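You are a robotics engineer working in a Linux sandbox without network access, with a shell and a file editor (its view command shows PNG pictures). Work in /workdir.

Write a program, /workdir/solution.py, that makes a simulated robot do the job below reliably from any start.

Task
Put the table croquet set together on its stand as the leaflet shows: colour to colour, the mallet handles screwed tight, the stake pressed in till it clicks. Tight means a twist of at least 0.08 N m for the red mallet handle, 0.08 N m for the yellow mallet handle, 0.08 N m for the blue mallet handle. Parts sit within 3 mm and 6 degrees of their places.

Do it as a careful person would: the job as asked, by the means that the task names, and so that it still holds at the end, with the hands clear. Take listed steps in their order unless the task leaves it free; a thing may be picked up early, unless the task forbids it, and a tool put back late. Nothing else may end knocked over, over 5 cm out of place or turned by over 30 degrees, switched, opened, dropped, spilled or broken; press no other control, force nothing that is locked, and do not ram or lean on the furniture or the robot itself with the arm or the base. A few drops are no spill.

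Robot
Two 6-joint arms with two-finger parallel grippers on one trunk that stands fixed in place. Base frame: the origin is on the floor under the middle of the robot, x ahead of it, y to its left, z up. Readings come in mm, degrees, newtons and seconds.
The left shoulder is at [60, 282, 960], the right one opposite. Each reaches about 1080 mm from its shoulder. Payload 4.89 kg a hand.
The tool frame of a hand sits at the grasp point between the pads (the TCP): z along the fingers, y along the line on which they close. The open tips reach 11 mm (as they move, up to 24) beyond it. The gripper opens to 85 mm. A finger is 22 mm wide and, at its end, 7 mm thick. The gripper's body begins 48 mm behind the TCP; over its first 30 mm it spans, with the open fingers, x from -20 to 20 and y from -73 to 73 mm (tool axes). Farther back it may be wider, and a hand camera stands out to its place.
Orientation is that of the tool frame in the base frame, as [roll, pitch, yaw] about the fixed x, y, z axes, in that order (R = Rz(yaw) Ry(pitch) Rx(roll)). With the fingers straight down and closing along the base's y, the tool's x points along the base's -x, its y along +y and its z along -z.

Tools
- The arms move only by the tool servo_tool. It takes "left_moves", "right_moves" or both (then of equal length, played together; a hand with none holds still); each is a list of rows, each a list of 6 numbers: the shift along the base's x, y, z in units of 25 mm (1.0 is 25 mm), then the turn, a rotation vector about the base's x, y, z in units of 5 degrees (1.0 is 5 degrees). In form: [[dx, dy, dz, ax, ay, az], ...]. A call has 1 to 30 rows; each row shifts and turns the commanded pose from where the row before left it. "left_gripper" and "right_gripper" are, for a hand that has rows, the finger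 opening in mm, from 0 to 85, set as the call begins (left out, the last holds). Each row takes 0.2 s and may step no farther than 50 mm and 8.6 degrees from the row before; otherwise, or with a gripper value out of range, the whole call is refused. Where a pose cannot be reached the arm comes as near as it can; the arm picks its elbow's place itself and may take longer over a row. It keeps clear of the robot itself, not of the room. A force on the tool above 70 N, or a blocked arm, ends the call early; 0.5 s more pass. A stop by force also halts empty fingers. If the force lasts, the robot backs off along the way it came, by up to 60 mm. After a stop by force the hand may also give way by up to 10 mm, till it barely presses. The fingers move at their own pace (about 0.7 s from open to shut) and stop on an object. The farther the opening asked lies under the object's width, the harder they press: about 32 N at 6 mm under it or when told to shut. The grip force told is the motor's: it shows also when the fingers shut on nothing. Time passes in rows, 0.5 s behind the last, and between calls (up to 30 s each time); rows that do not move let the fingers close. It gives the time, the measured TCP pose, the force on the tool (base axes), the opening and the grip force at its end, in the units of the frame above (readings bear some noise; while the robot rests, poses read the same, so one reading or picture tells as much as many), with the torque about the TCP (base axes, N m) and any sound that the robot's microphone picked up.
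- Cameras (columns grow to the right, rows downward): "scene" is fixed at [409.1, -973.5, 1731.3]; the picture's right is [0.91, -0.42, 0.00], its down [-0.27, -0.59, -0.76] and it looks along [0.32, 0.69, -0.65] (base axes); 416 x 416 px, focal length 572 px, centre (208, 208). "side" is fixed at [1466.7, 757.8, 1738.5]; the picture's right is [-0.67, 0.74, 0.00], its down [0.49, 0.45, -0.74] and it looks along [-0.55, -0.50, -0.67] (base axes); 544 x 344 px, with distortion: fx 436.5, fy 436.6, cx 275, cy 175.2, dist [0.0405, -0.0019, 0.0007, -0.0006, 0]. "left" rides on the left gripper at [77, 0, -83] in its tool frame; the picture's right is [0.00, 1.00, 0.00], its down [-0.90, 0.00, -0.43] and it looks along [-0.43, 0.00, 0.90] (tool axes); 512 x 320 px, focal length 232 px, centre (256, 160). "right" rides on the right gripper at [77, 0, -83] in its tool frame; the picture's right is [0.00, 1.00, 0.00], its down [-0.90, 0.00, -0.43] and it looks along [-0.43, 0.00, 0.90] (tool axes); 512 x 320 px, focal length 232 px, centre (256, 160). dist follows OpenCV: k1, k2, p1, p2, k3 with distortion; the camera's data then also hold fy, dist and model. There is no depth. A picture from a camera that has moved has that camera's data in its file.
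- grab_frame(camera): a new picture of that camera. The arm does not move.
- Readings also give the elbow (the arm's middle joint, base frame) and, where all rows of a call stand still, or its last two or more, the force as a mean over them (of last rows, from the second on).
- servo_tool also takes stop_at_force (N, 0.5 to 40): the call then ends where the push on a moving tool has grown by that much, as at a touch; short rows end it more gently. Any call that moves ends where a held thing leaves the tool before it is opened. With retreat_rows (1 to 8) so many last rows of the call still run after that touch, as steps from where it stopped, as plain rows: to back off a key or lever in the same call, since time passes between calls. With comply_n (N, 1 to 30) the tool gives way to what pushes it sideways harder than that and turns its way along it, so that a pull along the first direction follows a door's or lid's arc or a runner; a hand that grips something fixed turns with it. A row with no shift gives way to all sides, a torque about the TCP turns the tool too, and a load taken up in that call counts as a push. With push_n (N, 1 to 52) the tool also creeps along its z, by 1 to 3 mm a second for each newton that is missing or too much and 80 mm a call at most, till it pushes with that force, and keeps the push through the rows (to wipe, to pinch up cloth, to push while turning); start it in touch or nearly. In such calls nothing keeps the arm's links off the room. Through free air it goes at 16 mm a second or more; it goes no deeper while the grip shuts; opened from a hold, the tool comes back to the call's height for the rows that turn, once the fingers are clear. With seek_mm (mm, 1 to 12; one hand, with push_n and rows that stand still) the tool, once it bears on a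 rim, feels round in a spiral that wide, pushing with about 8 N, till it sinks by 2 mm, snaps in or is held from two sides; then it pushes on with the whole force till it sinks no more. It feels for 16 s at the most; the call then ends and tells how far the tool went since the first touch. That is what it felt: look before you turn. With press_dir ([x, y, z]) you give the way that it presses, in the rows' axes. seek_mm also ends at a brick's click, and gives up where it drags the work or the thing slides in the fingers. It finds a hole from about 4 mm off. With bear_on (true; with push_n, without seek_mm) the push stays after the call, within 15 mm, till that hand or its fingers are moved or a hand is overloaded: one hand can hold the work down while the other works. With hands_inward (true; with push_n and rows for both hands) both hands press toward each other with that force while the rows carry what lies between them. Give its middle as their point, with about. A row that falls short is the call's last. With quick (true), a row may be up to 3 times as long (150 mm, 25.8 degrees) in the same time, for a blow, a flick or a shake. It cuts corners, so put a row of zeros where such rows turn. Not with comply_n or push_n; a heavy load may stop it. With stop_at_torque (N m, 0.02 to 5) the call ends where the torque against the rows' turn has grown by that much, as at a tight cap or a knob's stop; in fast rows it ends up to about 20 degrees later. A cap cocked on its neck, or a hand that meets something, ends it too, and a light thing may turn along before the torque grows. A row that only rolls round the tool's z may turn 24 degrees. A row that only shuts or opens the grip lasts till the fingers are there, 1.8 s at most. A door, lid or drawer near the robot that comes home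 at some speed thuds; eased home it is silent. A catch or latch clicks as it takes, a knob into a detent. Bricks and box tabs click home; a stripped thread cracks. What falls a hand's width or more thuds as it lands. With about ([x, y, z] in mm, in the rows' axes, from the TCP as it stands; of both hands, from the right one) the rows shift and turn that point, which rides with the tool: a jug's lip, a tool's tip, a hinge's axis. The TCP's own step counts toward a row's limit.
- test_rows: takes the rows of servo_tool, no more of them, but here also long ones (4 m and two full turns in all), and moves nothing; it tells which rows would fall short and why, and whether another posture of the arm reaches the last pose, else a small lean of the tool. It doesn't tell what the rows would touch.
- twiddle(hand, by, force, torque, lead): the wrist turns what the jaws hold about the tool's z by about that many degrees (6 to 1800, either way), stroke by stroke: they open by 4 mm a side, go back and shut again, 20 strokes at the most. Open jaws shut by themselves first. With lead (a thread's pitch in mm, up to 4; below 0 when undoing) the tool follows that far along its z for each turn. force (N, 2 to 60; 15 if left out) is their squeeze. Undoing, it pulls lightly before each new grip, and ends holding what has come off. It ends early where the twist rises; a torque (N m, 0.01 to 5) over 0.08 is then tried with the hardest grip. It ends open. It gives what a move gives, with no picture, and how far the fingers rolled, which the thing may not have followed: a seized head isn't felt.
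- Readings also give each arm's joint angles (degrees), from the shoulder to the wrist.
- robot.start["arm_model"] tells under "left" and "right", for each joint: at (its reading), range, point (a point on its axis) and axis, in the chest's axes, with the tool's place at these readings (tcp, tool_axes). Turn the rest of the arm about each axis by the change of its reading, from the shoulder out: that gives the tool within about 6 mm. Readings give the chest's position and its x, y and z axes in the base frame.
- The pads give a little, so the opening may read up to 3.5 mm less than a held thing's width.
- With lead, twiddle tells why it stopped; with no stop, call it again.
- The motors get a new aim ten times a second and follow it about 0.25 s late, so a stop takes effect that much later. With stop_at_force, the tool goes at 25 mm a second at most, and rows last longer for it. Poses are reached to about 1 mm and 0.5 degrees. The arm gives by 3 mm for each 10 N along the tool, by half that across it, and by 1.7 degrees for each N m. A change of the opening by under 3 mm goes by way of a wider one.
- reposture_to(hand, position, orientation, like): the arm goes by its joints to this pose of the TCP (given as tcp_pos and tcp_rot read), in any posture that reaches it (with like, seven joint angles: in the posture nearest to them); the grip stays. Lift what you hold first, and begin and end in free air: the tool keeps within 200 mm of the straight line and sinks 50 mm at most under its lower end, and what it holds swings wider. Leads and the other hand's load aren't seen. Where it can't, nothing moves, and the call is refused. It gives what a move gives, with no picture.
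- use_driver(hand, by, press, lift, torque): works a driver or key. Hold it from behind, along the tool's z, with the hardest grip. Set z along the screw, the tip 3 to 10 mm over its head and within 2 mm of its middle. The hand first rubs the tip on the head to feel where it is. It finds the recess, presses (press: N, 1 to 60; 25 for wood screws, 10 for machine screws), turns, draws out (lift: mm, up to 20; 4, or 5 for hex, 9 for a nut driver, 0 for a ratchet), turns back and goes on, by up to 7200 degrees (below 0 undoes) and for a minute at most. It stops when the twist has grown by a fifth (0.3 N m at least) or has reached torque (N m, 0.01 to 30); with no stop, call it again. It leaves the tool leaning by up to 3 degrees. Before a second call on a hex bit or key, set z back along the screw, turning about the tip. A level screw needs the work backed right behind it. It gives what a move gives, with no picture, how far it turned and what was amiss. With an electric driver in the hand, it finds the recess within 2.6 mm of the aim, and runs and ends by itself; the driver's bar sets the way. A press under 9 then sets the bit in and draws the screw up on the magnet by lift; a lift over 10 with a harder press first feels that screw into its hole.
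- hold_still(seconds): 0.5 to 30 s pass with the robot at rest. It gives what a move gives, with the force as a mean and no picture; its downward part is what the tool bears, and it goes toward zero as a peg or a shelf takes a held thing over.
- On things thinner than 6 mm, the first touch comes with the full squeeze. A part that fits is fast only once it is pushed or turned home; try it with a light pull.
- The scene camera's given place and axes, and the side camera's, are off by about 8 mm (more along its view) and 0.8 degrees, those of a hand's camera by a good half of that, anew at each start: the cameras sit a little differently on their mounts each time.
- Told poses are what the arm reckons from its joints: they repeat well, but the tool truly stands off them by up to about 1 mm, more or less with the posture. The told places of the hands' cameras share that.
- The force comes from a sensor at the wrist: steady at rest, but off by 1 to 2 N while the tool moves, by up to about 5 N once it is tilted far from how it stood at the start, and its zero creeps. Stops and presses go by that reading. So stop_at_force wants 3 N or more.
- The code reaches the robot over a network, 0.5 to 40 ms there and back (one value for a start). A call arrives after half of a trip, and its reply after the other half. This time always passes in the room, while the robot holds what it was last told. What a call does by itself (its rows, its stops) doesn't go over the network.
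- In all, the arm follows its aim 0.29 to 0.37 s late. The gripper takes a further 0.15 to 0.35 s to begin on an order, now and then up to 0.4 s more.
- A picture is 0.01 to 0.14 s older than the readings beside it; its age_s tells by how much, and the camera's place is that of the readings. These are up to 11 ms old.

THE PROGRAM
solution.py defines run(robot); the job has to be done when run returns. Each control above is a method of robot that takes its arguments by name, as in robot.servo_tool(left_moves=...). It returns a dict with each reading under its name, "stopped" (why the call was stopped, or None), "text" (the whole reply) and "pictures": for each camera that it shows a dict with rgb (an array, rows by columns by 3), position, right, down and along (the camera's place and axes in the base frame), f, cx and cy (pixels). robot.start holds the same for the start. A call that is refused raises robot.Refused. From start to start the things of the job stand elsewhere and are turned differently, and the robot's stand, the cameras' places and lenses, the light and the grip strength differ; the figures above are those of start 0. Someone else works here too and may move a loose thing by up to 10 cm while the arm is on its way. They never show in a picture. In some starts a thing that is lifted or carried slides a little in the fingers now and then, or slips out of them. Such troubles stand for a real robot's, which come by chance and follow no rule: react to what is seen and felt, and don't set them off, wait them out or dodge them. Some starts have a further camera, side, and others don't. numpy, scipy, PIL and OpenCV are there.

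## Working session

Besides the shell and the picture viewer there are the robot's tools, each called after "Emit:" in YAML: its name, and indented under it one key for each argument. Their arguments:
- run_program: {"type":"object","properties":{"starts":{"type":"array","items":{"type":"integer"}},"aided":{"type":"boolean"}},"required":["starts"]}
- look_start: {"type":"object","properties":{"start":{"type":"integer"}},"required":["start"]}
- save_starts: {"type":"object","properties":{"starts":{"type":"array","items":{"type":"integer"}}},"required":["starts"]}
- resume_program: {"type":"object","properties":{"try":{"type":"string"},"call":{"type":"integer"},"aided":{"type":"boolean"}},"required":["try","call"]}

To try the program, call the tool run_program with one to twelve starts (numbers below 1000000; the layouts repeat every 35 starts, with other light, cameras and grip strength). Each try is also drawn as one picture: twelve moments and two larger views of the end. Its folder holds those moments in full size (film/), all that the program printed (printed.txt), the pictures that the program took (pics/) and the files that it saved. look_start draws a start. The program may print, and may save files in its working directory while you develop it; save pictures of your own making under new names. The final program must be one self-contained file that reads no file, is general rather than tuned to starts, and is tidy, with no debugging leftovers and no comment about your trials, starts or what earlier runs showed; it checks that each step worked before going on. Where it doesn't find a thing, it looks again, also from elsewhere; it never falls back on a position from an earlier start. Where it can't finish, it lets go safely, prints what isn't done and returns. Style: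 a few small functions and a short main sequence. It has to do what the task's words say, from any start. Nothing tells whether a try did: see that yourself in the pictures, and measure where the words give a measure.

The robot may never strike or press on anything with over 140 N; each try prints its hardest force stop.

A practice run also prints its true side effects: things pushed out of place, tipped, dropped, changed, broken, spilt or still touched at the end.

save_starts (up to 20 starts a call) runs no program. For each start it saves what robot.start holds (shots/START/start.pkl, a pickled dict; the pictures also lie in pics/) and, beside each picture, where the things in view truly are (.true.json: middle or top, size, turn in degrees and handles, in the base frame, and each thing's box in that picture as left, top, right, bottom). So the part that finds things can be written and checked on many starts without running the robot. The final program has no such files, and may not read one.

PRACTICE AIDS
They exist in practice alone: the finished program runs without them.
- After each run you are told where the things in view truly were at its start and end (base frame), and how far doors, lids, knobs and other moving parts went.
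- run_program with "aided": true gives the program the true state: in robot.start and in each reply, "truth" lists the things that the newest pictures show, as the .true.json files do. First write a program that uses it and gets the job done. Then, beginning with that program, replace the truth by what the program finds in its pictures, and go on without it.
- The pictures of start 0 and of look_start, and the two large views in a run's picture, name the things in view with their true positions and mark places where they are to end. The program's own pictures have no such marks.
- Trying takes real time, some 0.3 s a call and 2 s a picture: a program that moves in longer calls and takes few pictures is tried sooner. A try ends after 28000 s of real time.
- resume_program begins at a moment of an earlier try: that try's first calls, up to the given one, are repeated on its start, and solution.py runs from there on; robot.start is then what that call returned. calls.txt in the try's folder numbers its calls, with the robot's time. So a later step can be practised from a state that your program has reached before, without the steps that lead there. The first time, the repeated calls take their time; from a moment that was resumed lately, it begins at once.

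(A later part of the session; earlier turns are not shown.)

```bash
cd /workdir/dev; cat src/a_geometry.py src/b_vision.py
```

```text
"""Put the table croquet set together on its stand, in the order of the leaflet.

Lengths are in mm and angles in degrees. A pose is a 4 x 4 matrix in the base frame.
Things are found by fitting the outlines of their shapes to the hand cameras' pictures.
"""
import contextlib
import copy
import itertools
import re
from dataclasses import dataclass

import cv2
import numpy as np
from numpy.linalg import inv, norm
from scipy.spatial.transform import Rotation

TABLE, BOARD = 740.0, 8.0       # the table's height, and the thickness of the boards on it
WORK_AREA = np.array([[570, -680], [1090, 680]])
COLOURS = ("red", "yellow", "blue")


class Trouble(Exception):
    """A step did not work out."""


# ------------------------------------------------------------------ geometry

def shift(x=0.0, y=0.0, z=0.0):
    pose = np.eye(4)
    pose[:3, 3] = x, y, z
    return pose


def turn(x=0.0, y=0.0, z=0.0):
    pose = np.eye(4)
    pose[:3, :3] = cv2.Rodrigues(np.radians([x, y, z], dtype=float))[0]
    return pose


def carried(pose, points):
    """Points of a body's own frame, with the body at a pose (or at each of many)."""
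    return points @ pose[..., :3, :3].swapaxes(-1, -2) + pose[..., None, :3, 3]


def step(start, end):
    """The shift and the rotation vector from one pose to another."""
    rotation = Rotation.from_matrix(end[:3, :3] @ start[:3, :3].T)
    return end[:3, 3] - start[:3, 3], rotation.as_rotvec(degrees=True)


def angle(a, b):
    """The angle between unit vectors."""
    return np.degrees(np.arccos(np.clip((a * b).sum(-1), -1, 1)))


def spins(count):
    return np.array([turn(z=360 * i / count) for i in range(count)])


def lathe(*profile):
    """Points on a body that is round about z, from pairs of radius and height."""
    return np.vstack([carried(spins(32), np.array([[r, 0, z]]))[:, 0] for r, z in profile])


def slab(a, b, corner, *heights):
    """Points on a rectangle with round corners and half sides a and b, at some heights."""
    arc = np.radians([0, 30, 60, 90])
    return np.array([[i * (a - corner + corner * np.cos(t)), j * (b - corner + corner * np.sin(t)), z]
                     for i in (-1, 1) for j in (-1, 1) for t in arc for z in heights])


def beads(blocks):
    """Spheres (x, y, z, radius) that fill blocks given as middle and half sides."""
    spheres = []
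    for block in blocks:
        radius = min(block[3:])
        lines = [c + np.linspace(radius - h, h - radius, 1 + int(np.ceil(2 * (h - radius) / max(radius, 6))))
                 for c, h in zip(block[:3], block[3:])]
        spheres += [(*point, radius) for point in itertools.product(*lines)]
    return np.array(spheres)


UP = np.array([0, 0, 1.0])
DOWN = turn(y=180)


# ------------------------------------------------------------------ the parts

@dataclass(eq=False)
class Part:
    name: str
    kind: str
    pieces: list        # convex shapes as (points, paint)
    probes: list        # (point, paint) for the coarse search, which starts from the first
    blocks: list        # middle and half sides, for keeping clear
    rests: list         # ways it may lie: (attitude, height of the first probe over the table, yaws to try)
    twins: np.ndarray   # turns that leave it the same
    grips: list         # holds with which it can be put in place: (tool pose in its frame, width, cost)
    seat: np.ndarray = None     # its place in the stand's frame
    catches: list = ()          # holds for taking it up when it has fallen over, to hand it on
    touches: list = ()          # holds for the work on it once it is in its seat
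    girth: float = 0.0          # how far from the z axis its probes show
    axis: int = 2               # along which its pieces are stacked
    pose: np.ndarray = None     # where it was last seen
    mounted: bool = False       # it is on the stand
    clicked: bool = False
    done: bool = False
    failures: int = 0

    def centre(self, pose=None):
        return carried(self.pose if pose is None else pose, np.array([self.blocks[0][:3]], float))[..., 0, :]

    def anchor(self, pose):
        return carried(pose, np.array([self.probes[0][0]], float))[..., 0, :]

    def in_sight(self, eye):
        """Its pieces as they cover each other, seen from a point of its frame: holes first, if they face that way."""
        def depth(piece):
            return -1 if piece[1] == "hole" else abs(eye - eye.clip(piece[0].min(0), piece[0].max(0)))[self.axis]
        return sorted((piece for piece in self.pieces if piece[1] != "hole" or eye[2] > 40), key=depth)

    def points(self, pose):
        return carried(pose, np.vstack([points for points, _ in self.pieces]))


def upright(pose):
    return pose[..., 2, 2] > 0.75


def grips(point, yaw, width, backs, leans=range(-30, 61, 15), cost=0):
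    """Holds on a point of a part, from its top or leaning; a positive lean brings the camera on top."""
    return [(shift(*point) @ turn(z=yaw) @ DOWN @ turn(y=lean) @ shift(z=-back), width, cost + 2 * i + abs(lean) / 15)
            for lean in leans for i, back in enumerate(backs)]


ACROSS = (-120, -105, -90, -75, -60, 60, 75, 90, 105, 120)


def make_stand():
    base = np.vstack([slab(135, 77.5, 2, 1, 18.5), slab(133.5, 76, 1, 20)])
    pieces, probes = [(base, "wood")], [((0, 34, 27), "yellow")]
    blocks, holds = [(0, 0, 10, 135, 77.5, 10), (0, -58, 28, 131, 5, 8)], []
    for u, colour in zip((-88, 0, 88), COLOURS):
        pieces += [(slab(37.8, 17.8, 0.1, 20, 29.3) + (u, 50, 0), colour),
                   (lathe((12.7, 20), (12.7, 24)) + (u, -6, 0), colour)]
        probes += [((u + i, v, 27), colour) for i, v in ((-25, 34), (25, 34), (-25, 66), (25, 66), (-10, -6), (10, -6))]
        probes += [((u + i, -30, 20), "wood") for i in (-30, 30)]
        blocks += [(u, 50, 24.7, 37.8, 17.8, 4.7)]
        holds += grips((u, 50, 24), 0, 35.6, (21,), cost=abs(u) / 20) + grips((u, 50, 24), 180, 35.6, (21,), cost=abs(u) / 20)
    pieces += [(lathe((2.4, 36)) + (i * u, -58, 0), "hole") for u in (26, 68, 84, 126) for i in (-1, 1)]
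    probes += [((u, v, 20), "wood") for u in (-105, -47, 47, 105) for v in (-70, -45)]
    return Part("stand", "stand", pieces, probes, blocks, [(np.eye(4), 27, 90)], spins(1), holds)


def make_head(colour, u):
    def stretch(*ends):
        return carried(turn(y=90), np.vstack([slab(11.2, 11.2, 4, x) if abs(x) > 32 else slab(12.9, 12.9, 5, x) for x in ends]))

    pieces = [(stretch(-21.7, 21.7), colour), (lathe((5.3, 13)), "hole")]
    pieces += [piece for s in (-1, 1) for piece in ((stretch(21.7 * s, 26.3 * s), "pale band"), (stretch(26.3 * s, 31 * s, 33 * s), colour))]
    probes = [((x, y, 3), colour) for x, y in ((0, 0), (0, -9), (0, 9), (-16, -7), (-16, 7), (16, -7), (16, 7), (-30, 0), (30, 0))]
    rests = [(np.eye(4), 19, 24), (turn(y=90), 36, 12)]
    holds = grips((0, 0, 0), 0, 26, (20, 24)) + grips((0, 0, 0), 90, 66, (13, 17, 21), cost=12)
    catches = holds + [(turn(x=roll) @ turn(y=90) @ hold, width, cost)      # on end, it is held aslant and so topples when set down
                       for roll in range(0, 360, 90) for hold, width, cost in grips((0, 0, 19), 0, 26, (20,), (-30, 30, 45))]
    return Part(f"{colour} mallet head", "head", pieces, probes, [(0, 0, 0, 33, 13, 13)], rests, spins(2),
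                holds, shift(u, 50, 33), catches, axis=0)


def make_ball(colour, u):
    body = lathe(*[(15.9 * np.cos(t), 15.9 * np.sin(t)) for t in np.radians(np.arange(-85, 86, 10))])
    probes = [((0, 0, 0), colour)] + [(point, colour) for point in lathe((11, 0))[::4]]
    twins = np.array([spin @ turn(y=lean) for spin in spins(12) for lean in (0, 15, 30, -15, -30)])
    holds = [(DOWN @ shift(z=-back), 32, cost) for back, cost in ((17, 0), (19.5, 8))]
    return Part(f"{colour} ball", "ball", [(body, colour)], probes, [(0, 0, 0, 16, 16, 16)], [(np.eye(4), 20, 1)], twins,
                holds, shift(u, -6, 38), holds)


def make_handle(colour, u):
    pieces = [(lathe((7.5, 12), (7.5, 15)), "pale"), (lathe((6, 15), (6, 142)), "pale"),
              (lathe((6.5, 142), (8, 145), (8, 199), (6, 202)), colour)]
    probes = [((0, 0, z), colour) for z in (172, 147, 155, 163, 181, 189, 197)] + [((0, 0, z), "pale") for z in (130, 105, 80)]
    rests = [(np.eye(4), 180, 1), (turn(y=90), 14, 72), (turn(y=90), 30, 72)]
    catches = [hold for z in (110, 130, 85, 60, 35) for hold in grips((0, 0, z), 0, 12, (12, 18, 21, 23.3), ACROSS, abs(110 - z) / 10)]
    return Part(f"{colour} mallet handle", "handle", pieces, probes, [(0, 0, 101, 8, 8, 101)], rests, spins(24),
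                grips((0, 0, 178), 0, 16, (10, 18, 22, 26)), shift(u, 50, 43), catches, grips((0, 0, 178), 0, 34, (18,), (0,)), 7)


def make_hoop(number, u):
    leg = lathe((0.5, 0), (1.5, 1), (1.5, 60))
    bar = carried(shift(z=66.5) @ turn(y=90), lathe((1.5, -14), (1.5, 14)))
    pieces = [(leg + (21, 0, 0), "wire"), (leg - (21, 0, 0), "wire"), (bar, "wire")]
    probes = [((x, 0, 66.5), "white") for x in (0, -15, -8, 8, 15)] + [((x, 0, z), "wire") for x in (-21, 21) for z in (56, 42, 28)]
    rests = [(np.eye(4), 74.5, 48)] + [(turn(x=tilt), height, 48) for tilt, height in ((90, 7), (90, 24), (77, 24), (103, 9))]
    catches = [hold for x in (-21, 21) for z in (22, 30, 38, 8) for yaw in (90, 77, 103)
               for hold in grips((x, 0, z), yaw, 3, (14, 19, 24.5), ACROSS, abs(z - 22) / 4)]
    catches += grips((21, 0, 22), 0, 3, (14,), (-90,)) + grips((21, 0, 22), 180, 3, (14,), (90,))
    leans = range(-30, 46, 15)      # only in the hoop's plane: pads that lie askew to the wire twist it in its holes
    return Part(f"hoop {number}", "hoop", pieces, probes, [(0, 0, 34, 22.5, 1.5, 34)], rests, spins(2),
                grips((0, 0, 66.5), 0, 3, (-2, 10, 17), leans), shift(u, -58, 20), catches, grips((0, 0, 66.5), 0, 24, (17.5,)))


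def make_stake():
    bands = ((15, 62, "pale"), (62, 71, "blue band"), (75, 84, "yellow"), (88, 97, "red band"))
    pieces = [(lathe((7, low), (7, high)), paint) for low, high, paint in bands] + [(lathe((7, 97), (7, 99), (3, 108)), "pale")]
    probes = [((0, 0, z), paint) for z, paint in ((92.5, "red band"), (79.5, "yellow"), (66.5, "blue band"), (45, "pale"), (102, "pale"))]
    rests = [(np.eye(4), 101.5, 1), (turn(y=90), 13, 36), (turn(y=90), 25, 36), (turn(y=75), 30, 36), (turn(y=105), 16, 36)]
    catches = [hold for z in (45, 25, 65, 90) for hold in grips((0, 0, z), 0, 14, (12, 19, 22, 23.3), ACROSS, abs(40 - z) / 4)]
    return Part("stake", "stake", pieces, probes, [(0, 0, 54, 7, 7, 54)], rests, spins(24),
                grips((0, 0, 86), 0, 14, (12, 19, 23, 27)), shift(0, -58, 22), catches, grips((0, 0, 108), 0, 0, (24,)), 7)


def make_parts():
    """The parts, in the order of the leaflet's steps."""
    parts = [make(colour, u) for make in (make_head, make_ball, make_handle) for colour, u in zip(COLOURS, (-88, 0, 88))]
    return parts + [make_hoop(i + 1, u) for i, u in enumerate((-105, -47, 47, 105))] + [make_stake()]


def make_rack(parts):
    """The blocks in which the handles, the hoops and the stake stand at first, all in line with the hoops."""
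    sizes = {"handle": (30, 12, 8), "hoop": (31, 9, 8), "stake": (12, 12, 8)}
    standing = [part for part in parts if part.kind in sizes and upright(part.pose) and not part.mounted]
    pose = next((part.pose for part in standing if part.kind == "hoop"), np.eye(4))
    blocks = [(*(inv(pose) @ part.pose @ shift(z=7))[:3, 3], *sizes[part.kind]) for part in standing]
    return Part("rack", "stand", [], [], blocks, [], spins(1), [], pose=pose)


def finger_blocks(opening):
    """Both fingers in the tool frame; their tips swing forward as they close."""
    tip = 24.3 - 57 * (1 - np.sqrt(1 - (opening / 114 - 0.105) ** 2))
    inner = opening / 2
    return [block for s in (-1, 1) for block in (
        (0, s * (inner + 3.6), tip - 19, 11, 3.6, 19),
        (0, s * (inner + 7), tip - 29, 11, 7, 14),
        (0, s * (inner + 14), tip - 57, 14, 14, 14))]


HAND_BLOCKS = [(0, 0, -70, 22, 62, 22), (0, 0, -150, 42, 42, 70), (52, 0, -108, 30, 14, 14), (82, 0, -93, 27, 27, 27)]


# ------------------------------------------------------------------ seeing

def ramp(value, width):
    return np.clip(0.5 + value / width, 0, 1).astype(np.float32)


def peaks(image, width):
    """How far an image rises in spots and lines that are narrower than a width."""
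    return cv2.morphologyEx(image, cv2.MORPH_TOPHAT, np.ones((width, width), np.uint8))


def sample(image, pixels):
    flat = pixels.reshape(-1, 2).astype(np.float32)
    rows = np.vstack([flat, np.zeros((-len(flat) % 512, 2), np.float32)]).reshape(-1, 512, 2)
    values = cv2.remap(image, rows, None, cv2.INTER_LINEAR, borderMode=cv2.BORDER_REPLICATE)
    return values.reshape(-1, *image.shape[2:])[:len(flat)].reshape(pixels.shape[:-1] + image.shape[2:])


def table_grid(pitch):
    """Points on the table top, as rows along x and columns along y."""
    x, y = np.meshgrid(*[np.arange(low, high, pitch) for low, high in WORK_AREA.T], indexing="ij")
    return np.stack([x, y, np.full(x.shape, TABLE)], -1)


class View:
    """A picture of a hand camera, with a map for each paint."""

    def __init__(self, picture, tool, opening, mount, tint=None):
        self.rgb = cv2.GaussianBlur(picture["rgb"].astype(np.float32), (0, 0), 0.6)
        self.focal, self.centre = picture["f"], np.array([picture["cx"], picture["cy"]]) - 0.5
        told = shift(*picture["position"])
        told[:3, :3] = Rotation.from_matrix(np.array([picture["right"], picture["down"], picture["along"]]).T).as_matrix()
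        self.camera, self.tool = told @ mount, tool
        self.open = np.zeros(self.rgb.shape[:2], np.float32)
        self.open[3:-3, 3:-3] = 1
        for block in finger_blocks(opening) + [(0, 0, -60, 20, 70, 12)]:
            self.hide(carried(tool, slab(*block[3:5], 0.1, -block[5], block[5]) + block[:3]))
        light = np.log(self.rgb + 4)
        hue = light[..., :2] - light[..., 1:]
        self.tint = self.table_tint(hue) if tint is None else tint
        a, b = np.moveaxis(np.float32(hue - self.tint), -1, 0)
        wire = int(np.clip(700 / max(self.camera[2, 3] - 830, 1), 2, 6))
        ridge = peaks(light[..., 2], 11)
        ridge -= 0.03 * cv2.medianBlur(np.uint8(100 * ridge.clip(0, 2)), 21)  # a speckled floor has no wires
        white = ramp(ridge - 0.08, 0.2) * ramp(0.25 - abs(b - 0.05), 0.15) * ramp(0.2 - abs(a), 0.15)
        shaded = ramp(peaks(-a, 11) - 0.1, 0.1) * ramp(0.3 - abs(b - 0.15), 0.15) * ramp(0.2 - abs(a - 0.05), 0.15)
        patches = cv2.dilate(cv2.blur(white, (4 * wire + 3,) * 2), np.ones((4 * wire + 3,) * 2, np.uint8))
        red, blue = a - 0.5 * b, -b - 0.5 * a
        self.paint = {
            "red": ramp(red - 0.5, 0.3),
            "yellow": ramp(b - 0.7 * a - 0.5, 0.3) * ramp(0.5 - a, 0.2),
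            "blue": ramp(blue - 0.25, 0.3),
            "red band": np.maximum(ramp(red - 0.5, 0.3), ramp(peaks(red, 7) - 0.17, 0.15)),
            "blue band": np.maximum(ramp(blue - 0.25, 0.3), ramp(peaks(blue, 7) - 0.25, 0.2)),
            "wood": ramp(a - 0.07, 0.15),
            "table": ramp(0.06 - a, 0.1) * ramp(b - 0.05, 0.1) * ramp(light[..., 1] - 3.9, 0.3),
            "pale": ramp(b - 0.27 - 0.3 * a, 0.15) * ramp(0.85 - b, 0.2) * ramp(a - 0.08, 0.1),
            "white": white * ramp(0.55 - patches, 0.1),
            "wire": np.maximum(white, shaded),
            "hole": ramp(peaks(-np.log(self.rgb.max(2) + 4), 29) - 0.3, 0.3)}
        self.paint["pale band"] = np.maximum(self.paint["pale"], ramp(peaks(light[..., 1], 9) - 0.15, 0.2))
        self.blot = {name: cv2.dilate(paint, np.ones((3, 3), np.uint8)) for name, paint in self.paint.items()}

    def table_tint(self, hue):
        """The camera's colour cast, from the green table top."""
        pixels = self.project(table_grid(10).reshape(-1, 3))
        hues = sample(hue, pixels[sample(self.open, pixels) > 0.9])
        green = hues[abs(hues[:, 0] - np.percentile(hues[:, 0], 25)) < 0.05]
        return np.median(green, 0) - (-0.05, 0.18)

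    def project(self, points, camera=None):
        camera = self.camera if camera is None else camera
        local = (points - camera[:3, 3]) @ camera[:3, :3]
        return self.centre + self.focal * local[..., :2] / np.maximum(local[..., 2:], 5)

    def hide(self, points):
        """Leave out the part of the picture that a convex shape covers."""
        corners = cv2.convexHull(np.int32(self.project(points).round()))
        cv2.fillConvexPoly(self.open, corners, 0)
        cv2.polylines(self.open, [corners], True, 0, 2)

    def without(self, parts):
        """This picture with some parts left out."""
        view = copy.copy(self)
        view.open = self.open.copy()
        for part in parts:
            for points, _ in part.pieces:
                view.hide(carried(part.pose, points))
        return view

    def spots(self, paint, height):
        """Points at a height over the work area that show a paint, about 3 mm apart."""
        rows, columns = np.nonzero(self.paint[paint] * self.open > 0.55)
        rays = np.c_[(np.c_[columns, rows] - self.centre) / self.focal, np.ones(len(rows))] @ self.camera[:3, :3].T
        rays = rays[rays[:, 2] < -0.4]
        points = self.camera[:3, 3] + rays * (height - self.camera[2, 3]) / rays[:, 2:]
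        points = points[((points[:, :2] > WORK_AREA[0]) & (points[:, :2] < WORK_AREA[1])).all(1)]
        return points[np.unique((points[:, :2] / 3).round() @ (1000, 1), return_index=True)[1]]

    def outward(self, part, poses):
        """For poses of a round part, the way from its axis to the side that the camera sees."""
        way, axis = self.camera[:3, 3] - part.anchor(poses), poses[:, :3, 2]
        way -= axis * (way * axis).sum(1, keepdims=True)
        return part.girth * way / (norm(way, axis=1, keepdims=True) + 1e-6)

    def edges(self, part, pose, camera, reach):
        """Points of a part's visible outlines with their normals, and how far out the picture has an edge (or nan)."""
        found = [np.zeros((0, 7))]
        covered = np.zeros(self.open.shape, np.float32)
        for points, paint in part.in_sight((inv(pose) @ camera)[:3, 3]):
            points, normals = outline(points, self.project(carried(pose, points), camera))
            pixels = self.project(carried(pose, points), camera)
            seen = sample(self.open, pixels + 2 * normals) * sample(self.open, pixels) - sample(covered, pixels + normals) > 0.9
            cv2.fillConvexPoly(covered, np.int32(16 * pixels), 1, shift=4)
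            if seen.any():
                offset = self.nearest_edge(pixels[seen], normals[seen], paint, reach)
                found.append(np.c_[points[seen], normals[seen], (pixels * normals).sum(1)[seen] + offset, offset])
        return np.vstack(found)

    def nearest_edge(self, pixels, normals, paint, reach):
        """How far along each normal a paint ends in an edge of the picture (or nan)."""
        offsets = np.arange(-reach - 2, reach + 2.1, 0.5)
        across = pixels[:, None] + offsets[:, None] * normals[:, None]
        inside, colour = sample(self.paint[paint], across), sample(self.rgb, across)
        slope = norm(colour[:, 5:-3] - colour[:, 3:-5], axis=2)
        gate = np.maximum(inside[:, :-8], inside[:, 2:-6]) * (1 - 0.7 * inside[:, 8:])
        peak = (slope >= np.roll(slope, 1, 1)) & (slope > np.roll(slope, -1, 1)) & (slope > 5) & (gate > 0.25)
        peak[:, [0, -1]] = False
        merit = peak * gate * np.sqrt(slope) * np.exp(-0.5 * (offsets[4:-4] / reach) ** 2)
        best, each = merit.argmax(1).clip(1, slope.shape[1] - 2), np.arange(len(pixels))
        before, at, after = (slope[each, best + i] for i in (-1, 0, 1))
        offset = offsets[4:-4][best] + 0.25 * (after - before) / np.maximum(2 * at - before - after, 1e-3)
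        return np.where(merit.max(1) > 0, offset, np.nan)


def outline(points, pixels):
    """Evenly spread points on the outline of a convex shape, with its outward normals in the picture."""
    corners = cv2.convexHull(pixels.astype(np.float32), returnPoints=False).ravel()
    following = np.roll(corners, -1)
    sides = pixels[following] - pixels[corners]
    lengths = norm(sides, axis=1) + 1e-9
    starts = np.r_[0, np.cumsum(lengths)]
    along = np.linspace(0, starts[-1], int(np.clip(starts[-1] / 2.5, 8, 200)), endpoint=False)
    k = np.searchsorted(starts, along, "right") - 1
    share = ((along - starts[k]) / lengths[k])[:, None]
    return points[corners[k]] * (1 - share) + points[following[k]] * share, sides[k, ::-1] * (1, -1) / lengths[k, None]


def fit(views, part, pose, pivot, spread, reaches=(9, 5, 2, 2), seen=None):
    """Move a part about a pivot till its outlines lie on the pictures' edges.

    spread holds the likely shifts and turns in the pivot's axes; six more free the camera's mount too.
    seen holds a first pose for each picture, where these differ. Gives the pose and the change of the mount."""
    spread = np.r_[spread, np.zeros(12 - len(spread))]
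    free, local = np.eye(12)[spread > 0] * spread, inv(pivot) @ pose

    def unpack(x):
        x = x @ free
        return pivot @ shift(*x[:3]) @ turn(*x[3:6]) @ local, shift(*x[6:9]) @ turn(*x[9:])

    def misses(x):
        pose, mount = unpack(x)
        return np.concatenate([(view.project(carried(pose, e[:, :3]), view.camera @ mount) * e[:, 3:5]).sum(1) - e[:, 5]
                               for view, e in zip(views, edges)])

    x, unit = np.zeros(len(free)), np.eye(len(free))
    for reach in reaches:
        pose, mount = unpack(x)
        edges = [view.edges(part, start, view.camera @ mount, reach) for view, start in zip(views, seen or [pose] * len(views))]
        edges, seen = [e[np.isfinite(e[:, 6])] for e in edges], None
        for _ in range(3):
            miss = misses(x)
            slopes = np.stack([(misses(x + 1e-3 * one) - miss) / 1e-3 for one in unit], 1)
            weighted = 0.4 * slopes.T / (1 + (miss / (0.25 * reach)) ** 2)
            x = x - np.linalg.solve(weighted @ slopes + unit, weighted @ miss + x)
    return unpack(x)


def painted(views, part, poses, wary=0.0):
    """For each pose, the share of a part's probes that show their paint; near pictures count more.

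    wary is how much it counts against a pose that probes are out of sight in all pictures."""
    total, count, shown = np.zeros(len(poses)), np.zeros(len(poses)), np.zeros((len(part.probes), len(poses)))
    for view in views:
        points = carried(poses, np.array([point for point, _ in part.probes], float)) + view.outward(part, poses)[:, None]
        weight = np.minimum(1, 480 / norm(points[:, 0] - view.camera[:3, 3], axis=1)) ** 4
        pixels = view.project(points).swapaxes(0, 1)
        seen = sample(view.open, pixels)
        total += weight * sum(seen[i] * sample(view.blot[paint], pixels[i]) for i, (_, paint) in enumerate(part.probes))
        count += weight * seen.sum(0)
        shown = np.maximum(shown, seen)
    return total / np.maximum(count, min(0.4 * len(part.probes), 5)) * (1 - wary * (1 - shown.mean(0)))


def match(views, part, pose):
    """How well a part at a pose agrees with the pictures, from 0 to 1."""
    offsets = np.concatenate([view.edges(part, pose, view.camera, 2)[:, 6] for view in views])
    return np.nansum(np.exp(-0.5 * offsets ** 2)) / max(len(offsets), 12) * painted(views, part, pose[None])[0]


def likeliest(views, part, poses, margin=0.07):
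    """The pose that matches best and its score. The first stands unless another is clearly better."""
    scores = np.array([match(views, part, pose) for pose in poses])
    best = scores.argmax() if scores.max() > scores[0] + margin else 0
    return poses[best], scores[best]


def refine(views, part, pose):
    """The pose of a free part and its score, from a rough pose. It most likely lies or stands level."""
    pivot = shift(*part.anchor(pose))
    if part.kind in ("stand", "ball"):
        return likeliest(views, part, [fit(views, part, pose, pivot, (8, 8, 0, 0, 0, 4) if part.kind == "stand" else (8, 8, 3, 0, 0, 0))[0]])
    axis = pose[:3, abs(pose[2, :3]).argmax()]
    tilt = np.cross(axis * np.sign(axis[2]), UP)
    level = pivot @ turn(*tilt / (norm(tilt) + 1e-9) * np.degrees(np.arcsin(norm(tilt)))) @ inv(pivot) @ pose
    if part.kind != "head" and pose[2, 2] > 0.9:
        tries = [(level, 0.4)] + [(pose, 6)] * (part.kind != "hoop")
        return likeliest(views, part, [fit(views, part, start, pivot, (6, 6, 0, sway, sway, 8))[0] for start, sway in tries], 0.15)
    tries = [(pose, 0.3), (pose, 8)] + [(level, 0.3)] * int(norm(tilt) > 0.02)
    tries += [(level @ shift(along), 0.3) for along in (-8, 8) if part.kind == "head"]      # a band may be taken for an end
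    poses = [fit(views, part, start, pivot, (6, 6, 3, sway, sway, 8))[0] for start, sway in tries]
    return likeliest(views, part, [pose for pose in poses if part.points(pose)[:, 2].min() > TABLE - 6] or poses)


def shows_hole(view, pose):
    """Whether a mallet head has its hole on the face that a pose has it on."""
    middle, *sides = (sample(view.paint["hole"], view.project(carried(pose @ shift(x), lathe((3, 13))))).mean() for x in (0, -14, 14))
    return middle - min(sides) > 0.4


def leg_tip(view, pose):
    """How far the nearer tip of a hoop, seen edge on, lies from where a pose has it: across the wire, then along it."""
    def wire(x, y):
        points = np.stack(np.broadcast_arrays(x * np.sign((inv(pose) @ view.camera)[0, 3]), y, 0), -1)
        return sample(view.paint["wire"], view.project(carried(pose, points)))

    offsets, stretch = np.arange(-9, 9.1, 0.25)[:, None], np.arange(0.5, 4, 0.5)
    centred = sum(weight * wire(10 + 2 * stretch, offsets / 2 + y) for y, weight in ((-2.4, -1), (-1.2, 1), (1.2, 1), (2.4, -1)))
    across = offsets[centred.mean(1).argmax(), 0] / 2 if centred.mean(1).max() > 0.6 else 0
    ending = (wire(23.5 + offsets - stretch, across) - wire(23.5 + offsets + stretch, across)).mean(1)
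    along = offsets[ending.argmax(), 0] if ending.max() > 0.7 else 0
    return along * np.sign((inv(pose) @ view.camera)[0, 3]), across, 0


def over(stand, points, margin=0):
    return (abs(carried(inv(stand), points)[..., :2]) < np.add((135, 77.5), margin)).all(-1)


def guesses(views, part, stand, doubt, count=6):
    """Rough poses at which a part's probes show their paints, the best and least doubtful first, apart from each other."""
    anchor, paint = part.probes[0]
    poses = [np.zeros((0, 4, 4))]
    for view, (attitude, height, yaws) in itertools.product(views, part.rests):
        spots = view.spots(paint, TABLE + height)
        if stand is not None:
            raised = view.spots(paint, TABLE + height + 18)
            spots = np.vstack([spots[~over(stand, spots)], raised[over(stand, raised)]])
        if len(spots):
            spots = spots[::1 + len(spots) * yaws // 25000]
            turned = np.tile(spins(yaws) @ attitude @ shift(*-np.array(anchor)), (len(spots), 1, 1))
            turned[:, :3, 3] += np.repeat(spots, yaws, 0)
            turned[:, :3, 3] -= view.outward(part, turned)
            poses.append(turned[np.argsort(-painted([view], part, turned, 0.6))[:600]])
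    poses = np.concatenate(poses)
    if not len(poses):
        return
    share, middles = painted(views, part, poses, 0.6), part.centre(poses)
    merit = (share > 0.35) * (1 + share - 0.5 * doubt(poses))
    for _ in range(count):
        best = merit.argmax()
        if merit[best] <= 0:
            return
        yield poses[best]
        merit[norm(middles - middles[best], axis=1) < 14] = 0
```

```bash
cd /workdir/dev; cat src/c_motion.py
```

```text
# ------------------------------------------------------------------ moving

class Arm:
    """One arm with its hand and camera. Both arms share the latest readings."""

    kind = "hand"

    def __init__(self, robot, readings, side):
        self.robot, self.readings, self.side = robot, readings, side
        self.sign = 1 if side == "left" else -1
        self.base = np.array([60, 420 * self.sign, 960.0])
        self.home = shift(660, 460 * self.sign, 1090) @ DOWN
        self.mount, self.tint, self.calibrated = np.eye(4), None, False
        self.load = None    # the part in the fingers and the tool's pose in its frame
        self.width = 0.0    # of what the fingers last closed on
        self.shut = 0.0     # the opening that they were then told

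    @property
    def pose(self):
        pose = shift(*self.readings[f"{self.side}_tcp_pos"])
        pose[:3, :3] = Rotation.from_euler("xyz", self.readings[f"{self.side}_tcp_rot"], degrees=True).as_matrix()
        return pose

    @property
    def opening(self):
        return self.readings[f"{self.side}_opening"]

    @property
    def weight(self):
        return -self.readings[f"{self.side}_force"][2]

    @property
    def blocks(self):
        return finger_blocks(self.opening) + HAND_BLOCKS

    def holds(self):
        """Whether the load is still between the fingers."""
        if self.opening < (self.width + self.shut) / 2:
            self.load = None
        return self.load is not None

    def call(self, control, **arguments):
        try:
            reply = getattr(self.robot, control)(**arguments)
        except self.robot.Refused as refusal:
            raise Trouble(f"{control} was refused: {refusal}") from None
        self.readings.update(reply)
        return reply

    def view(self):
        picture = self.call("grab_frame", camera=self.side)["pictures"][self.side]
        view = View(picture, self.pose, self.opening, self.mount, self.tint)
        self.tint = view.tint
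        return view

    def rows(self, rows, opening=None, **options):
        if opening is not None:
            options[f"{self.side}_gripper"] = float(np.clip(opening, 0, 85))
        return self.call("servo_tool", **{f"{self.side}_moves": [list(map(float, row)) for row in rows]}, **options)

    def grip(self, opening):
        self.rows([np.zeros(6)], opening)

    def clasp(self, width, pressing=False):
        """Close on a thing and tell whether it is there. Wire that lies flat is nipped gently, the tips pressed on the table."""
        self.width, self.shut = width, 2 * pressing
        if pressing:
            self.rows([np.zeros(6)] * 3, push_n=12)
            self.rows([np.zeros(6)] * 8, self.shut, push_n=12)
        else:
            self.grip(0)
        return max(width - 5, (width + self.shut) / 2) < self.opening < width + 3

    def follow(self, poses, opening=None, **options):
        """Pass through poses, a row for each. Gives the last reply."""
        for first in range(0, len(poses), 28):
            way = [self.pose, *poses[first:first + 28]]
            steps = [step(a, b) for a, b in zip(way, way[1:])]
            reply = self.rows([np.r_[d / 25, w / 5] for d, w in steps] + [np.zeros(6)] * 2, opening, **options)
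            opening = None
            if self.load and not self.holds():
                raise Trouble("it slipped out of the fingers")
            if reply["stopped"]:
                break
        return reply

    def line(self, goal, pace=20, **options):
        """Go straight to a pose, by rows of at most pace mm."""
        start = self.pose
        d, w = step(start, goal)
        count = int(max(norm(d) / pace, norm(w) / 6)) + 1
        return self.follow([shift(*start[:3, 3] + d * s) @ turn(*w * s) @ shift(*-start[:3, 3]) @ start
                            for s in np.arange(1, count + 1) / count], **options)

    def settle(self, goal, within=0.6):
        """Go straight to a pose and take out what the arm is off by."""
        for _ in range(3):
            d, w = step(self.pose, goal)
            if max(norm(d), norm(w)) < within:
                return
            self.line(goal)

    def wrist(self, poses):
        """For tool poses: the arm's heading and the axis across it, the wrist's middle and the wrist link's way."""
        middle = poses[:, :3, 3] - 242 * poses[:, :3, 2]
        x, y = (middle - self.base)[:, :2].T
        heading = np.arctan2(y, x) + self.sign * np.arcsin(133 / np.maximum(np.hypot(x, y), 134))
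        across = np.c_[-np.sin(heading), np.cos(heading), np.zeros(len(poses))]
        link = np.cross(poses[:, :3, 2], across)
        return heading, across, middle, link / (norm(link, axis=1, keepdims=True) + 1e-9)

    def roll(self, poses):
        """For tool poses, how far the hand is turned about its own axis from the middle of its range."""
        link = self.wrist(poses)[3]
        return np.degrees(np.arctan2((link * poses[:, :3, 1]).sum(1), -(link * poses[:, :3, 0]).sum(1)))

    def strain(self, poses):
        """How near tool poses are to the arm's limits: 0 is easy, 1 or more cannot be done."""
        _, across, middle, link = self.wrist(poses)
        stretch = norm(middle - 100 * link + 133 * self.sign * across - self.base, axis=1)
        roll, sideways = abs(self.roll(poses)), abs((poses[:, :3, 2] * across).sum(1))
        return np.max([(stretch - 770) / 40, (380 - stretch) / 60, (roll - 138) / 33, (sideways - 0.6) / 0.3], 0).clip(0)

    def links(self, poses):
        """Spheres along the wrist, the forearm and the upper arm, for each tool pose."""
        _, across, middle, link = self.wrist(poses)
        inward = -133 * self.sign * across
        bend = middle - 100 * link
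        way = bend - inward - self.base
        stretch = norm(way, axis=1, keepdims=True)
        along = np.minimum((425 ** 2 - 392 ** 2 + stretch ** 2) / (2 * stretch), 425)
        elbow = self.base + (along * way + np.sqrt(425 ** 2 - along ** 2) * np.cross(way, across)) / stretch
        chain = ((middle, bend, 52), (bend, bend - inward, 52), (bend - inward, elbow, 50), (elbow + inward, self.base + inward, 65))
        return np.stack([np.c_[a + (b - a) * s, np.full(len(a), r)] for a, b, r in chain for s in np.linspace(0, 1, 5)], 1)

    def unfold(self, pose):
        """A pose as position, lean and yaw, the yaw such that it changes smoothly within the wrist's range."""
        axis = np.cross(-UP, pose[:3, 2])
        lean = axis / (norm(axis) + 1e-9) * angle(-UP, pose[:3, 2])
        level = turn(*-lean) @ pose @ DOWN
        near = np.degrees(self.wrist(pose[None])[0][0]) - self.roll(pose[None])[0]
        yaw = near + (np.degrees(np.arctan2(level[1, 0], level[0, 0])) - near + 180) % 360 - 180
        return np.r_[pose[:3, 3], lean[:2], yaw]


def fold(points):
    """The poses for rows of position, lean and yaw."""
    zero = np.zeros((len(points), 1))
    rotation = Rotation.from_rotvec(np.c_[points[:, 3:5], zero], degrees=True) * Rotation.from_euler("z", points[:, 5:], degrees=True)
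    poses = np.tile(np.eye(4), (len(points), 1, 1))
    poses[:, :3, :3], poses[:, :3, 3] = rotation.as_matrix(), points[:, :3]
    return poses @ DOWN


def extent(change):
    """How many path samples a change of position, lean and yaw takes."""
    return np.maximum(norm(change[..., :3], axis=-1) / 12, norm(change[..., 3:], axis=-1) / 3.5)


def between(*points):
    """Path samples along straight lines through some points, without the first."""
    return np.vstack([np.linspace(a, b, int(extent(b - a)) + 2)[1:] for a, b in zip(points, points[1:])])


class Bench:
    """The arms and what is known about the things on the table."""

    def __init__(self, robot):
        readings = dict(robot.start)
        self.left, self.right = self.arms = [Arm(robot, readings, side) for side in ("left", "right")]
        self.stand, self.parts = make_stand(), make_parts()
        self.room = None    # for each cell of the table, how far off the nearest thing or edge is
        self.walls = np.array([950.0, 625.0])   # where the leaflet and the furniture to the left may begin
        self.origin = None  # where the handles stood at first
        self.rack = make_rack([])
        self.mirages = []   # kinds and places at which a close look found nothing
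        self.misses = []    # places at which the fingers did not get hold
        self.random = np.random.default_rng(0)

    def other(self, arm):
        return self.left if arm is self.right else self.right

    def holder(self):
        return next((arm for arm in self.arms if arm.holds()), None)

    def known(self):
        return [part for part in self.parts if part.pose is not None]

    def seat(self, part):
        return self.stand.pose @ part.seat

    def set_stand(self, pose):
        for part in self.parts:
            if part.mounted:
                part.pose = pose @ inv(self.stand.pose) @ part.pose
        self.stand.pose = pose

    def set_loose(self, part, pose):
        """Note where a part lies. There is room for the fingers round it."""
        part.pose = pose
        self.walls = np.maximum(self.walls, part.centre()[:2] + (40, 70))

    def clearance(self, arm, poses, opening, ignore=(), floor=TABLE + 35, laden=True):
        """For tool poses, how far the arm and its load stay from everything else."""
        spheres = beads(finger_blocks(opening) + HAND_BLOCKS)
        if arm.load and laden:
            part, hold = arm.load
            load = beads(part.blocks)
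            spheres = np.vstack([spheres, np.c_[carried(inv(hold), load[:, :3]), load[:, 3]]])
            ignore = [*ignore, part]
        links = arm.links(poses)
        points = np.concatenate([carried(poses, spheres[:, :3]), links[..., :3]], 1)
        radii = np.r_[spheres[:, 3], links[0, :, 3]]
        x, y, z = np.moveaxis(points, -1, 0)
        walls = np.maximum(np.minimum(self.walls[0] + 0.45 * (z - TABLE) - x, self.walls[1] - y), z - 1005)
        gaps = np.minimum(walls, radii + 4 * (z - radii - floor))
        for thing in [self.stand, self.rack, *self.known(), *(other for other in self.arms if other.load and other is not arm)]:
            if thing.pose is not None and thing not in ignore:
                local = carried(inv(thing.pose), points)
                for block in thing.blocks:
                    corner = min(*block[3:], {"stand": 1, "hand": 3, "head": 4}.get(thing.kind, 16))
                    outside = (abs(local - block[:3]) - block[3:] + corner).clip(0)
                    gaps = np.minimum(gaps, np.sqrt((outside ** 2).sum(-1)) - corner)
        return (gaps - radii).min(1)

    def apart(self, arm, poses):
        """For tool poses, how far the two arms stay from each other."""
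        def spheres(arm, poses):
            hand = np.concatenate([carried(poses, np.array([[15, 0, -50.0], [20, 0, -130]])), np.full((len(poses), 2, 1), 90)], 2)
            return np.concatenate([hand, arm.links(poses)], 1)
        mine, its = spheres(arm, poses)[:, :, None], spheres(self.other(arm), self.other(arm).pose[None])
        gaps = norm(mine[..., :3] - its[..., :3], axis=-1) - mine[..., 3] - its[..., 3]
        if self.other(arm).load:
            gaps[:, :2, :2] = np.inf    # the hands meet, and clearance has their true shapes
        return gaps.min((1, 2))

    def route(self, arm, goal, opening):
        """Path samples to a pose that keep clear of everything. Trees of clear lines grow from both ends till they meet."""
        start, end = arm.unfold(arm.pose), arm.unfold(goal)
        ends = fold(np.array([start, end]))
        slack = self.clearance(arm, ends, opening) - 1
        limit, spacing = max(1, arm.strain(ends).max() + 0.02), min(20, self.apart(arm, ends).min() - 5)
        edge = min(640, start[0] - 1, end[0] - 1)       # the way stays over the table

        def fine(points):
            poses = fold(points)
            need = np.min([slack[i] + 2 * (extent(points - point) - 3).clip(0) for i, point in enumerate((start, end))], 0).clip(max=18)
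            return (points[:, 0].min() > edge and arm.strain(poses).max() < limit and self.apart(arm, poses).min() > spacing
                    and (self.clearance(arm, poses, opening) >= need).all())

        def joined(a, b):
            return fine(between(a, b)[::-5]) and fine(between(a, b))

        def shortened(chain):
            reached = next(i for i in range(len(chain) - 1, 0, -1) if i == 1 or joined(chain[0], chain[i]))
            return chain[:1] + (shortened(chain[reached:]) if reached < len(chain) - 1 else chain[-1:])

        def vias():
            for height, point in itertools.product(np.arange(max(start[2], end[2]) + 30, 1140, 30), (start, end)):
                yield np.r_[point[:2], height, point[3:]]
            for scale in np.geomspace(0.5, 2, 2000) * self.random.uniform(0.3, 1, 2000):
                point = start + (end - start) * self.random.uniform(-0.3, 1.3, 2).clip(0, 1).repeat(3)
                yield point + scale * self.random.normal((-40, 0, 120, 0, 0, 0), (70, 70, 60, 10, 10, 15))

        if joined(start, end):
            return between(start, end)
        trees = [[start]], [[end]]
        for via in (via for via in vias() if fine(via[None])):
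            chains = [min(tree, key=lambda chain: extent(via - chain[-1])) + [via] for tree in trees]
            reached = [joined(*chain[-2:]) for chain in chains]
            if all(reached):
                return between(*shortened(chains[0] + chains[1][-2::-1]))
            for tree, chain in itertools.compress(zip(trees, chains), reached):
                tree.append(chain)
        raise Trouble("there is no clear way for the arm")

    def travel(self, arm, goal, opening=None):
        """Take a hand to a pose through free air, the other arm out of the way unless it holds something out."""
        crowded = self.apart(arm, fold(between(arm.unfold(arm.pose), arm.unfold(goal)))).min() < 100
        if crowded and goal is not arm.home and not self.other(arm).load:
            self.park(self.other(arm))
        if opening is not None and opening < arm.opening - 3:
            arm.grip(opening)
        for _ in range(2):
            path = self.route(arm, goal, max(arm.opening, opening or 0))
            stopped = arm.follow(fold(path)[::-2][::-1], opening if opening and opening > arm.opening + 3 else None)["stopped"]
            if "left the tool" not in (stopped or ""):      # that is late word of a slip, and no reason to stay
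                break
        if stopped or norm(step(arm.pose, goal)[0]) > 10:
            raise Trouble(f"the {arm.side} arm did not get there ({stopped})")

    def park(self, arm):
        if norm(step(arm.pose, arm.home)[0]) > 10:
            self.travel(arm, arm.home)

    def viewpoint(self, arm, point, distance, yaw=0):
        """A clear pose from which the camera sees a point, near to a distance and to a yaw from the arm's heading."""
        heading = np.degrees(np.arctan2(*(point - arm.base)[1::-1]))
        options = np.array(list(itertools.product(range(-150, 151, 15), (0, 40, 80, 130), (0, 15, 30), (0, 50, 100))))
        poses = np.array([shift(*point) @ turn(z=heading) @ shift(-back) @ turn(y=-lean) @ turn(z=roll) @ DOWN
                          @ shift(0.33 * (distance + far) - 77, 0, 83 - 0.94 * (distance + far))
                          for roll, far, lean, back in options])
        strain = arm.strain(poses)
        cost = abs(options - (yaw, 0, 0, 0)) @ (0.1, 0.04, 0.15, 0.05) + 3 * strain + 100 * (strain > 0.9)
        best = np.argsort(cost)[:120]
        clear = self.clearance(arm, poses[best], arm.opening) > 18
        if cost[best[clear.argmax()]] > 100 or not clear.any():
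            raise Trouble("there is no place to look from")
        return poses[best[clear.argmax()]]

    def look(self, arm, point, distance, yaw=0):
        self.travel(arm, self.viewpoint(arm, point, distance, yaw))
        return arm.view()

    def nearest_arm(self, point):
        return min(self.arms, key=lambda arm: norm(point - arm.base))
```

```bash
cd /workdir/dev; cat src/d_find.py
```

```text
# ------------------------------------------------------------------ finding things

POSTS = {"left": ((680, 100), (800, 300), (680, 480)), "right": ((680, -100), (820, -300), (680, -450))}
SURE, FAIR = 0.4, 0.3       # scores for a thing that may be anywhere and for one that is expected


def scan(bench, offset):
    """For each arm, pictures of its half of the table from above."""
    return {arm: [photograph(bench, arm, shift(*np.add(post, offset), 1090) @ DOWN) for post in POSTS[arm.side]]
            for arm in bench.arms}


def photograph(bench, arm, pose):
    bench.travel(arm, pose, opening=0)
    return arm.view()


def nearest_views(views, point):
    far = [norm(view.camera[:3, 3] - point) + 1000 * (1 - sample(view.open, view.project(point[None]))[0]) for view in views]
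    return [view for view, distance in zip(views, far) if distance < 1.75 * min(far)]


def enough(part):
    """The score from which a part counts as found. Thin wire shows poorly from afar."""
    return FAIR if part.kind == "hoop" else SURE


def search(bench, views, part):
    """The best pose at which pictures show a part, and its score."""
    def doubt(poses):
        """For lying on its side, for a place that misled before, and for standing where no rack holds it up."""
        middles, standing = part.centre(poses), upright(poses)
        misled = np.any([norm(middles - point, axis=-1) < 20 for kind, point in bench.mirages if kind == part.kind], 0)
        if part.kind in ("handle", "stake"):    # the stand has wood and all the colours side by side
            misled = misled | over(bench.stand.pose, middles.reshape(-1, 3)).reshape(standing.shape)
        racked = bench.origin is None or norm(middles - bench.origin, axis=-1) < 270
        return 0.2 * ~standing + 0.4 * misled + {"hoop": 5, "stake": 0.3}.get(part.kind, 0) * (standing > racked)

    stand = None if part is bench.stand else bench.stand.pose
    return max((refine(nearest_views(views, part.anchor(guess)), part, guess) for guess in guesses(views, part, stand, doubt)),
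               key=lambda found: (found[1] > enough(part), found[1] - doubt(found[0])), default=(None, 0))


def calibrate(bench, arm, far):
    """Find how a hand's camera sits on its mount, from far and near pictures of the stand."""
    stand = bench.stand
    views = far + [bench.look(arm, stand.pose[:3, 3], 270, yaw) for yaw in (-75, 75)]
    seen = [max(search(bench, [view], stand), refine([view], stand, stand.pose), key=lambda found: found[1]) for view in views]
    seen = [pose if score > FAIR else stand.pose for pose, score in seen]
    pose, change = fit(views, stand, stand.pose, stand.pose, (12, 12, 0, 0, 0, 3, 5, 5, 7, 0.7, 0.7, 0.7), (12, 6, 3, 2, 2), seen)
    for view in views:
        view.camera = view.camera @ change
    scores = [match([view], stand, pose) for view in views]
    if min(max(scores[:-2]), *scores[-2:]) < 0.45:
        raise Trouble("the pictures of the stand disagree")
    arm.mount, arm.calibrated, stand.pose = change, True, pose


def survey(bench, wanted):
    """Find the stand and the loose parts; look again from elsewhere while a wanted one is missing."""
    missing = [part for part in bench.parts if not part.mounted]
    for offset in ((0, 0), (-30, 70), (30, -70)):
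        pictures = scan(bench, offset + bench.random.uniform(-15, 15, 2))
        views = sum(pictures.values(), [])
        pose, score = max((search(bench, [view], bench.stand) for view in views), key=lambda found: found[1])
        if score < FAIR:
            continue
        bench.set_stand(pose)
        for arm, far in pictures.items():
            if not arm.calibrated:
                calibrate(bench, arm, far)
        missing = find_parts(bench, views, missing)
        bench.room = free_room(bench, views)
        if not any(part.done for part in bench.parts):
            bench.rack = make_rack(bench.known())
        review(bench, views)
        if not set(missing) & set(wanted):
            return
    raise Trouble("it was not found")


def find_parts(bench, views, parts):
    """Find parts, the big ones first, leaving out of the pictures what is explained. Gives those not found."""
    for part in parts:
        part.pose = None
    for part in parts:
        pose, score = in_seat(bench, nearest_views(views, bench.seat(part)[:3, 3]), part)
        if score > SURE and part.kind != "head":
            part.pose, part.mounted = pose, True
    views = [view.without(bench.known()) for view in views]
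    loose = [part for part in parts if not part.mounted]
    for part in sorted(loose, key=lambda part: part.kind in ("ball", "stake", "hoop")):
        pose, score = search(bench, views, part)
        if score > enough(part):
            part.pose = pose
            views = [view.without([part]) for view in views]
            if part.kind in ("head", "ball", "handle"):     # hoops and the stake are too easily mistaken from afar
                bench.set_loose(part, pose)
            if bench.origin is None and part.kind == "handle":
                bench.origin = part.centre()
    hoops = [part for part in bench.parts if part.kind == "hoop" and not part.mounted]
    poses = sorted((hoop.pose for hoop in hoops), key=lambda pose: 1e9 if pose is None else norm(step(pose, bench.stand.pose)[0]))
    for hoop, pose in zip(hoops, poses):
        hoop.pose = pose
    return [part for part in bench.parts if part.pose is None]


def review(bench, views):
    """Put balls and hoops back on the list that no longer show in their seats."""
    for part in bench.parts:
        if part.done and part.kind in ("ball", "hoop"):
            part.done = in_seat(bench, nearest_views(views, part.centre()), part)[1] > 0.2


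def free_room(bench, views):
    """For each 5 mm cell of the table, the distance to the nearest thing or edge, the stand aside."""
    grid = table_grid(5)
    free = np.max([sample(view.paint["table"] * view.open, view.project(grid)) for view in views], 0) > 0.5
    free = free & (grid[..., 0] < bench.walls[0]) | over(bench.stand.pose, grid, 12)
    free = cv2.morphologyEx(np.uint8(free), cv2.MORPH_CLOSE, np.ones((2, 2), np.uint8))
    edge = int(np.median(free.argmax(0)))
    free[max(edge - 5, 0):edge + 2] = 1     # a corner of the stand may stand out a little over the near edge
    for part in bench.known():
        if not part.mounted:
            spheres = beads(part.blocks)
            middles = carried(part.pose, spheres[:, :3])
            free[(norm(grid[..., None, :2] - middles[:, :2], axis=-1) < spheres[:, 3] + 2).any(-1)] = 0
    return 5 * cv2.distanceTransform(np.pad(free, 1), cv2.DIST_L2, 5)[1:-1, 1:-1]


def see(bench, view, part):
    """Take the place of the stand or of a loose part from a close picture. It may have been moved a little way."""
    rest = view.without([other for other in bench.known() if other is not part])
    probes = carried(part.pose, np.array([point for point, _ in part.probes], float))
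    if part is bench.stand and sample(rest.open, rest.project(probes)).sum() < 6:       # only a corner of it shows
        return bench.set_stand(fit([rest], part, part.pose, part.pose, (3, 3, 0, 0, 0, 0.5), (6, 3, 2))[0])
    pose, score = refine([rest if part is bench.stand else view], part, part.pose)
    if score < 0.55:
        found, better = search(bench, [rest], part)
        if better > score + 0.05 and norm(part.centre(found) - part.centre()) < 140:
            pose, score = found, better
    if score < FAIR + 0.05:
        bench.mirages.append((part.kind, part.centre()))
        raise Trouble(f"the {part.kind} is not where it was")
    if part is bench.stand:
        bench.set_stand(pose)
    else:
        bench.set_loose(part, pose)


def locate(bench, part):
    """Take the height and the slant of a loose part from close pictures from two sides. Gives the pictures."""
    arm, views, seen = bench.nearest_arm(part.centre()), [], []
    for yaw in (-60, 60):
        views.append(bench.look(arm, part.centre(), 220, yaw))
        see(bench, views[-1], part)
        seen.append(part.pose)
    part.pose = fit(views, part, part.pose, shift(*part.centre()), (10, 10, 10, 8, 8, 8), (5, 4, 2, 2), seen)[0]
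    return views


def see_load(arm, view):
    """Take from a picture how a part sits between the fingers. Most likely it has not slid."""
    part, hold = arm.load
    pinch, pose = view.tool @ shift(z=10), view.tool @ inv(hold)
    along, _, height = (hold @ shift(z=20))[:3, 3]
    if part.kind == "hoop" and abs(along) > 12:     # held by a leg, it may have swung about that
        leg = pose @ shift(21 * np.sign(along), 0, height)
        starts = [leg @ turn(z=swung) @ inv(leg) @ pose for swung in (0, -20, 20, -40, 40)]
        part.pose, score = likeliest([view], part, [fit([view], part, start, leg, (1, 1, 3, 3, 3, 10), (8, 4, 2, 2))[0] for start in starts])
        if score < 0.05:
            raise Trouble("it does not show between the fingers")
    elif part.kind == "hoop":
        part.pose = pose @ shift(*leg_tip(view, pose))
    else:
        turns = np.array((0.3, 1, 0.7)) * (part.kind != "ball")
        poses = [fit([view], part, pose, pinch, (1, 0.4, 1, *turns), (4, 2, 2))[0]]
        for slid, swung in itertools.product((0, 9, 20) if part.girth else (0, 9), (0, -8, 8) if turns.any() else (0,)):
            start = pinch @ shift(z=slid) @ turn(y=swung) @ inv(pinch) @ pose
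            poses.append(fit([view], part, start, pinch, (2, 0.4, 4, *turns * (1, 4, 2)), (10, 5, 2, 2))[0])
        pose, score = likeliest([view], part, poses, 0.25 if part.girth else 0.13)
        part.pose = pose if score > FAIR else poses[0]
    arm.load = part, inv(part.pose) @ view.tool


def in_seat(bench, views, part):
    """The pose and score of a part in its seat, moved only as the seat lets it."""
    snug = (0.5, 0.5, 0.5, 0.3, 0.3, 0.5)
    ways = {"head": [(shift(), (1, *snug[1:]), 3)] + [(shift(3 * s, 0, 4) @ turn(y=-8 * s), (2, 1, 1, 0.3, 1, 0.5), 5) for s in (-1, 1)],
            "handle": [(shift(z=-9), snug, 3), (shift(), (0.5, 0.5, 1, 2, 2, 0), 12)],
            "hoop": [(turn(x=lean), (0.5, 0.5, 0.5, 4, 0.5, 0.5), 5) for lean in (0, -5, 5)],
            "stake": [(shift(), snug, 3), (shift(z=8), (0.5, 0.5, 3, 1, 1, 0), 6)]}.get(part.kind, [(shift(), snug, 2)])
    seat = bench.seat(part)
    views = [view.without([other for other in bench.known() if other is not part and
                           norm(other.centre() - view.camera[:3, 3]) < norm(part.centre(seat) - view.camera[:3, 3])]) for view in views]
    return likeliest(views, part, [fit(views, part, seat @ start, seat, spread, (reach, 2, 2))[0] for start, spread, reach in ways])


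def check(bench, view, part):
    """Make sure from a close picture that a part is in its seat. Gives its pose in the seat's frame."""
    see(bench, view, bench.stand)
    part.pose, score = in_seat(bench, [view], part)
    part.mounted = score > FAIR and (part.kind != "head" or shows_hole(view, part.pose) and angle(part.pose[:3, 2], UP) < 4)
    if not part.mounted:
        raise Trouble("it does not sit in its place")
    return inv(bench.seat(part)) @ part.pose
```

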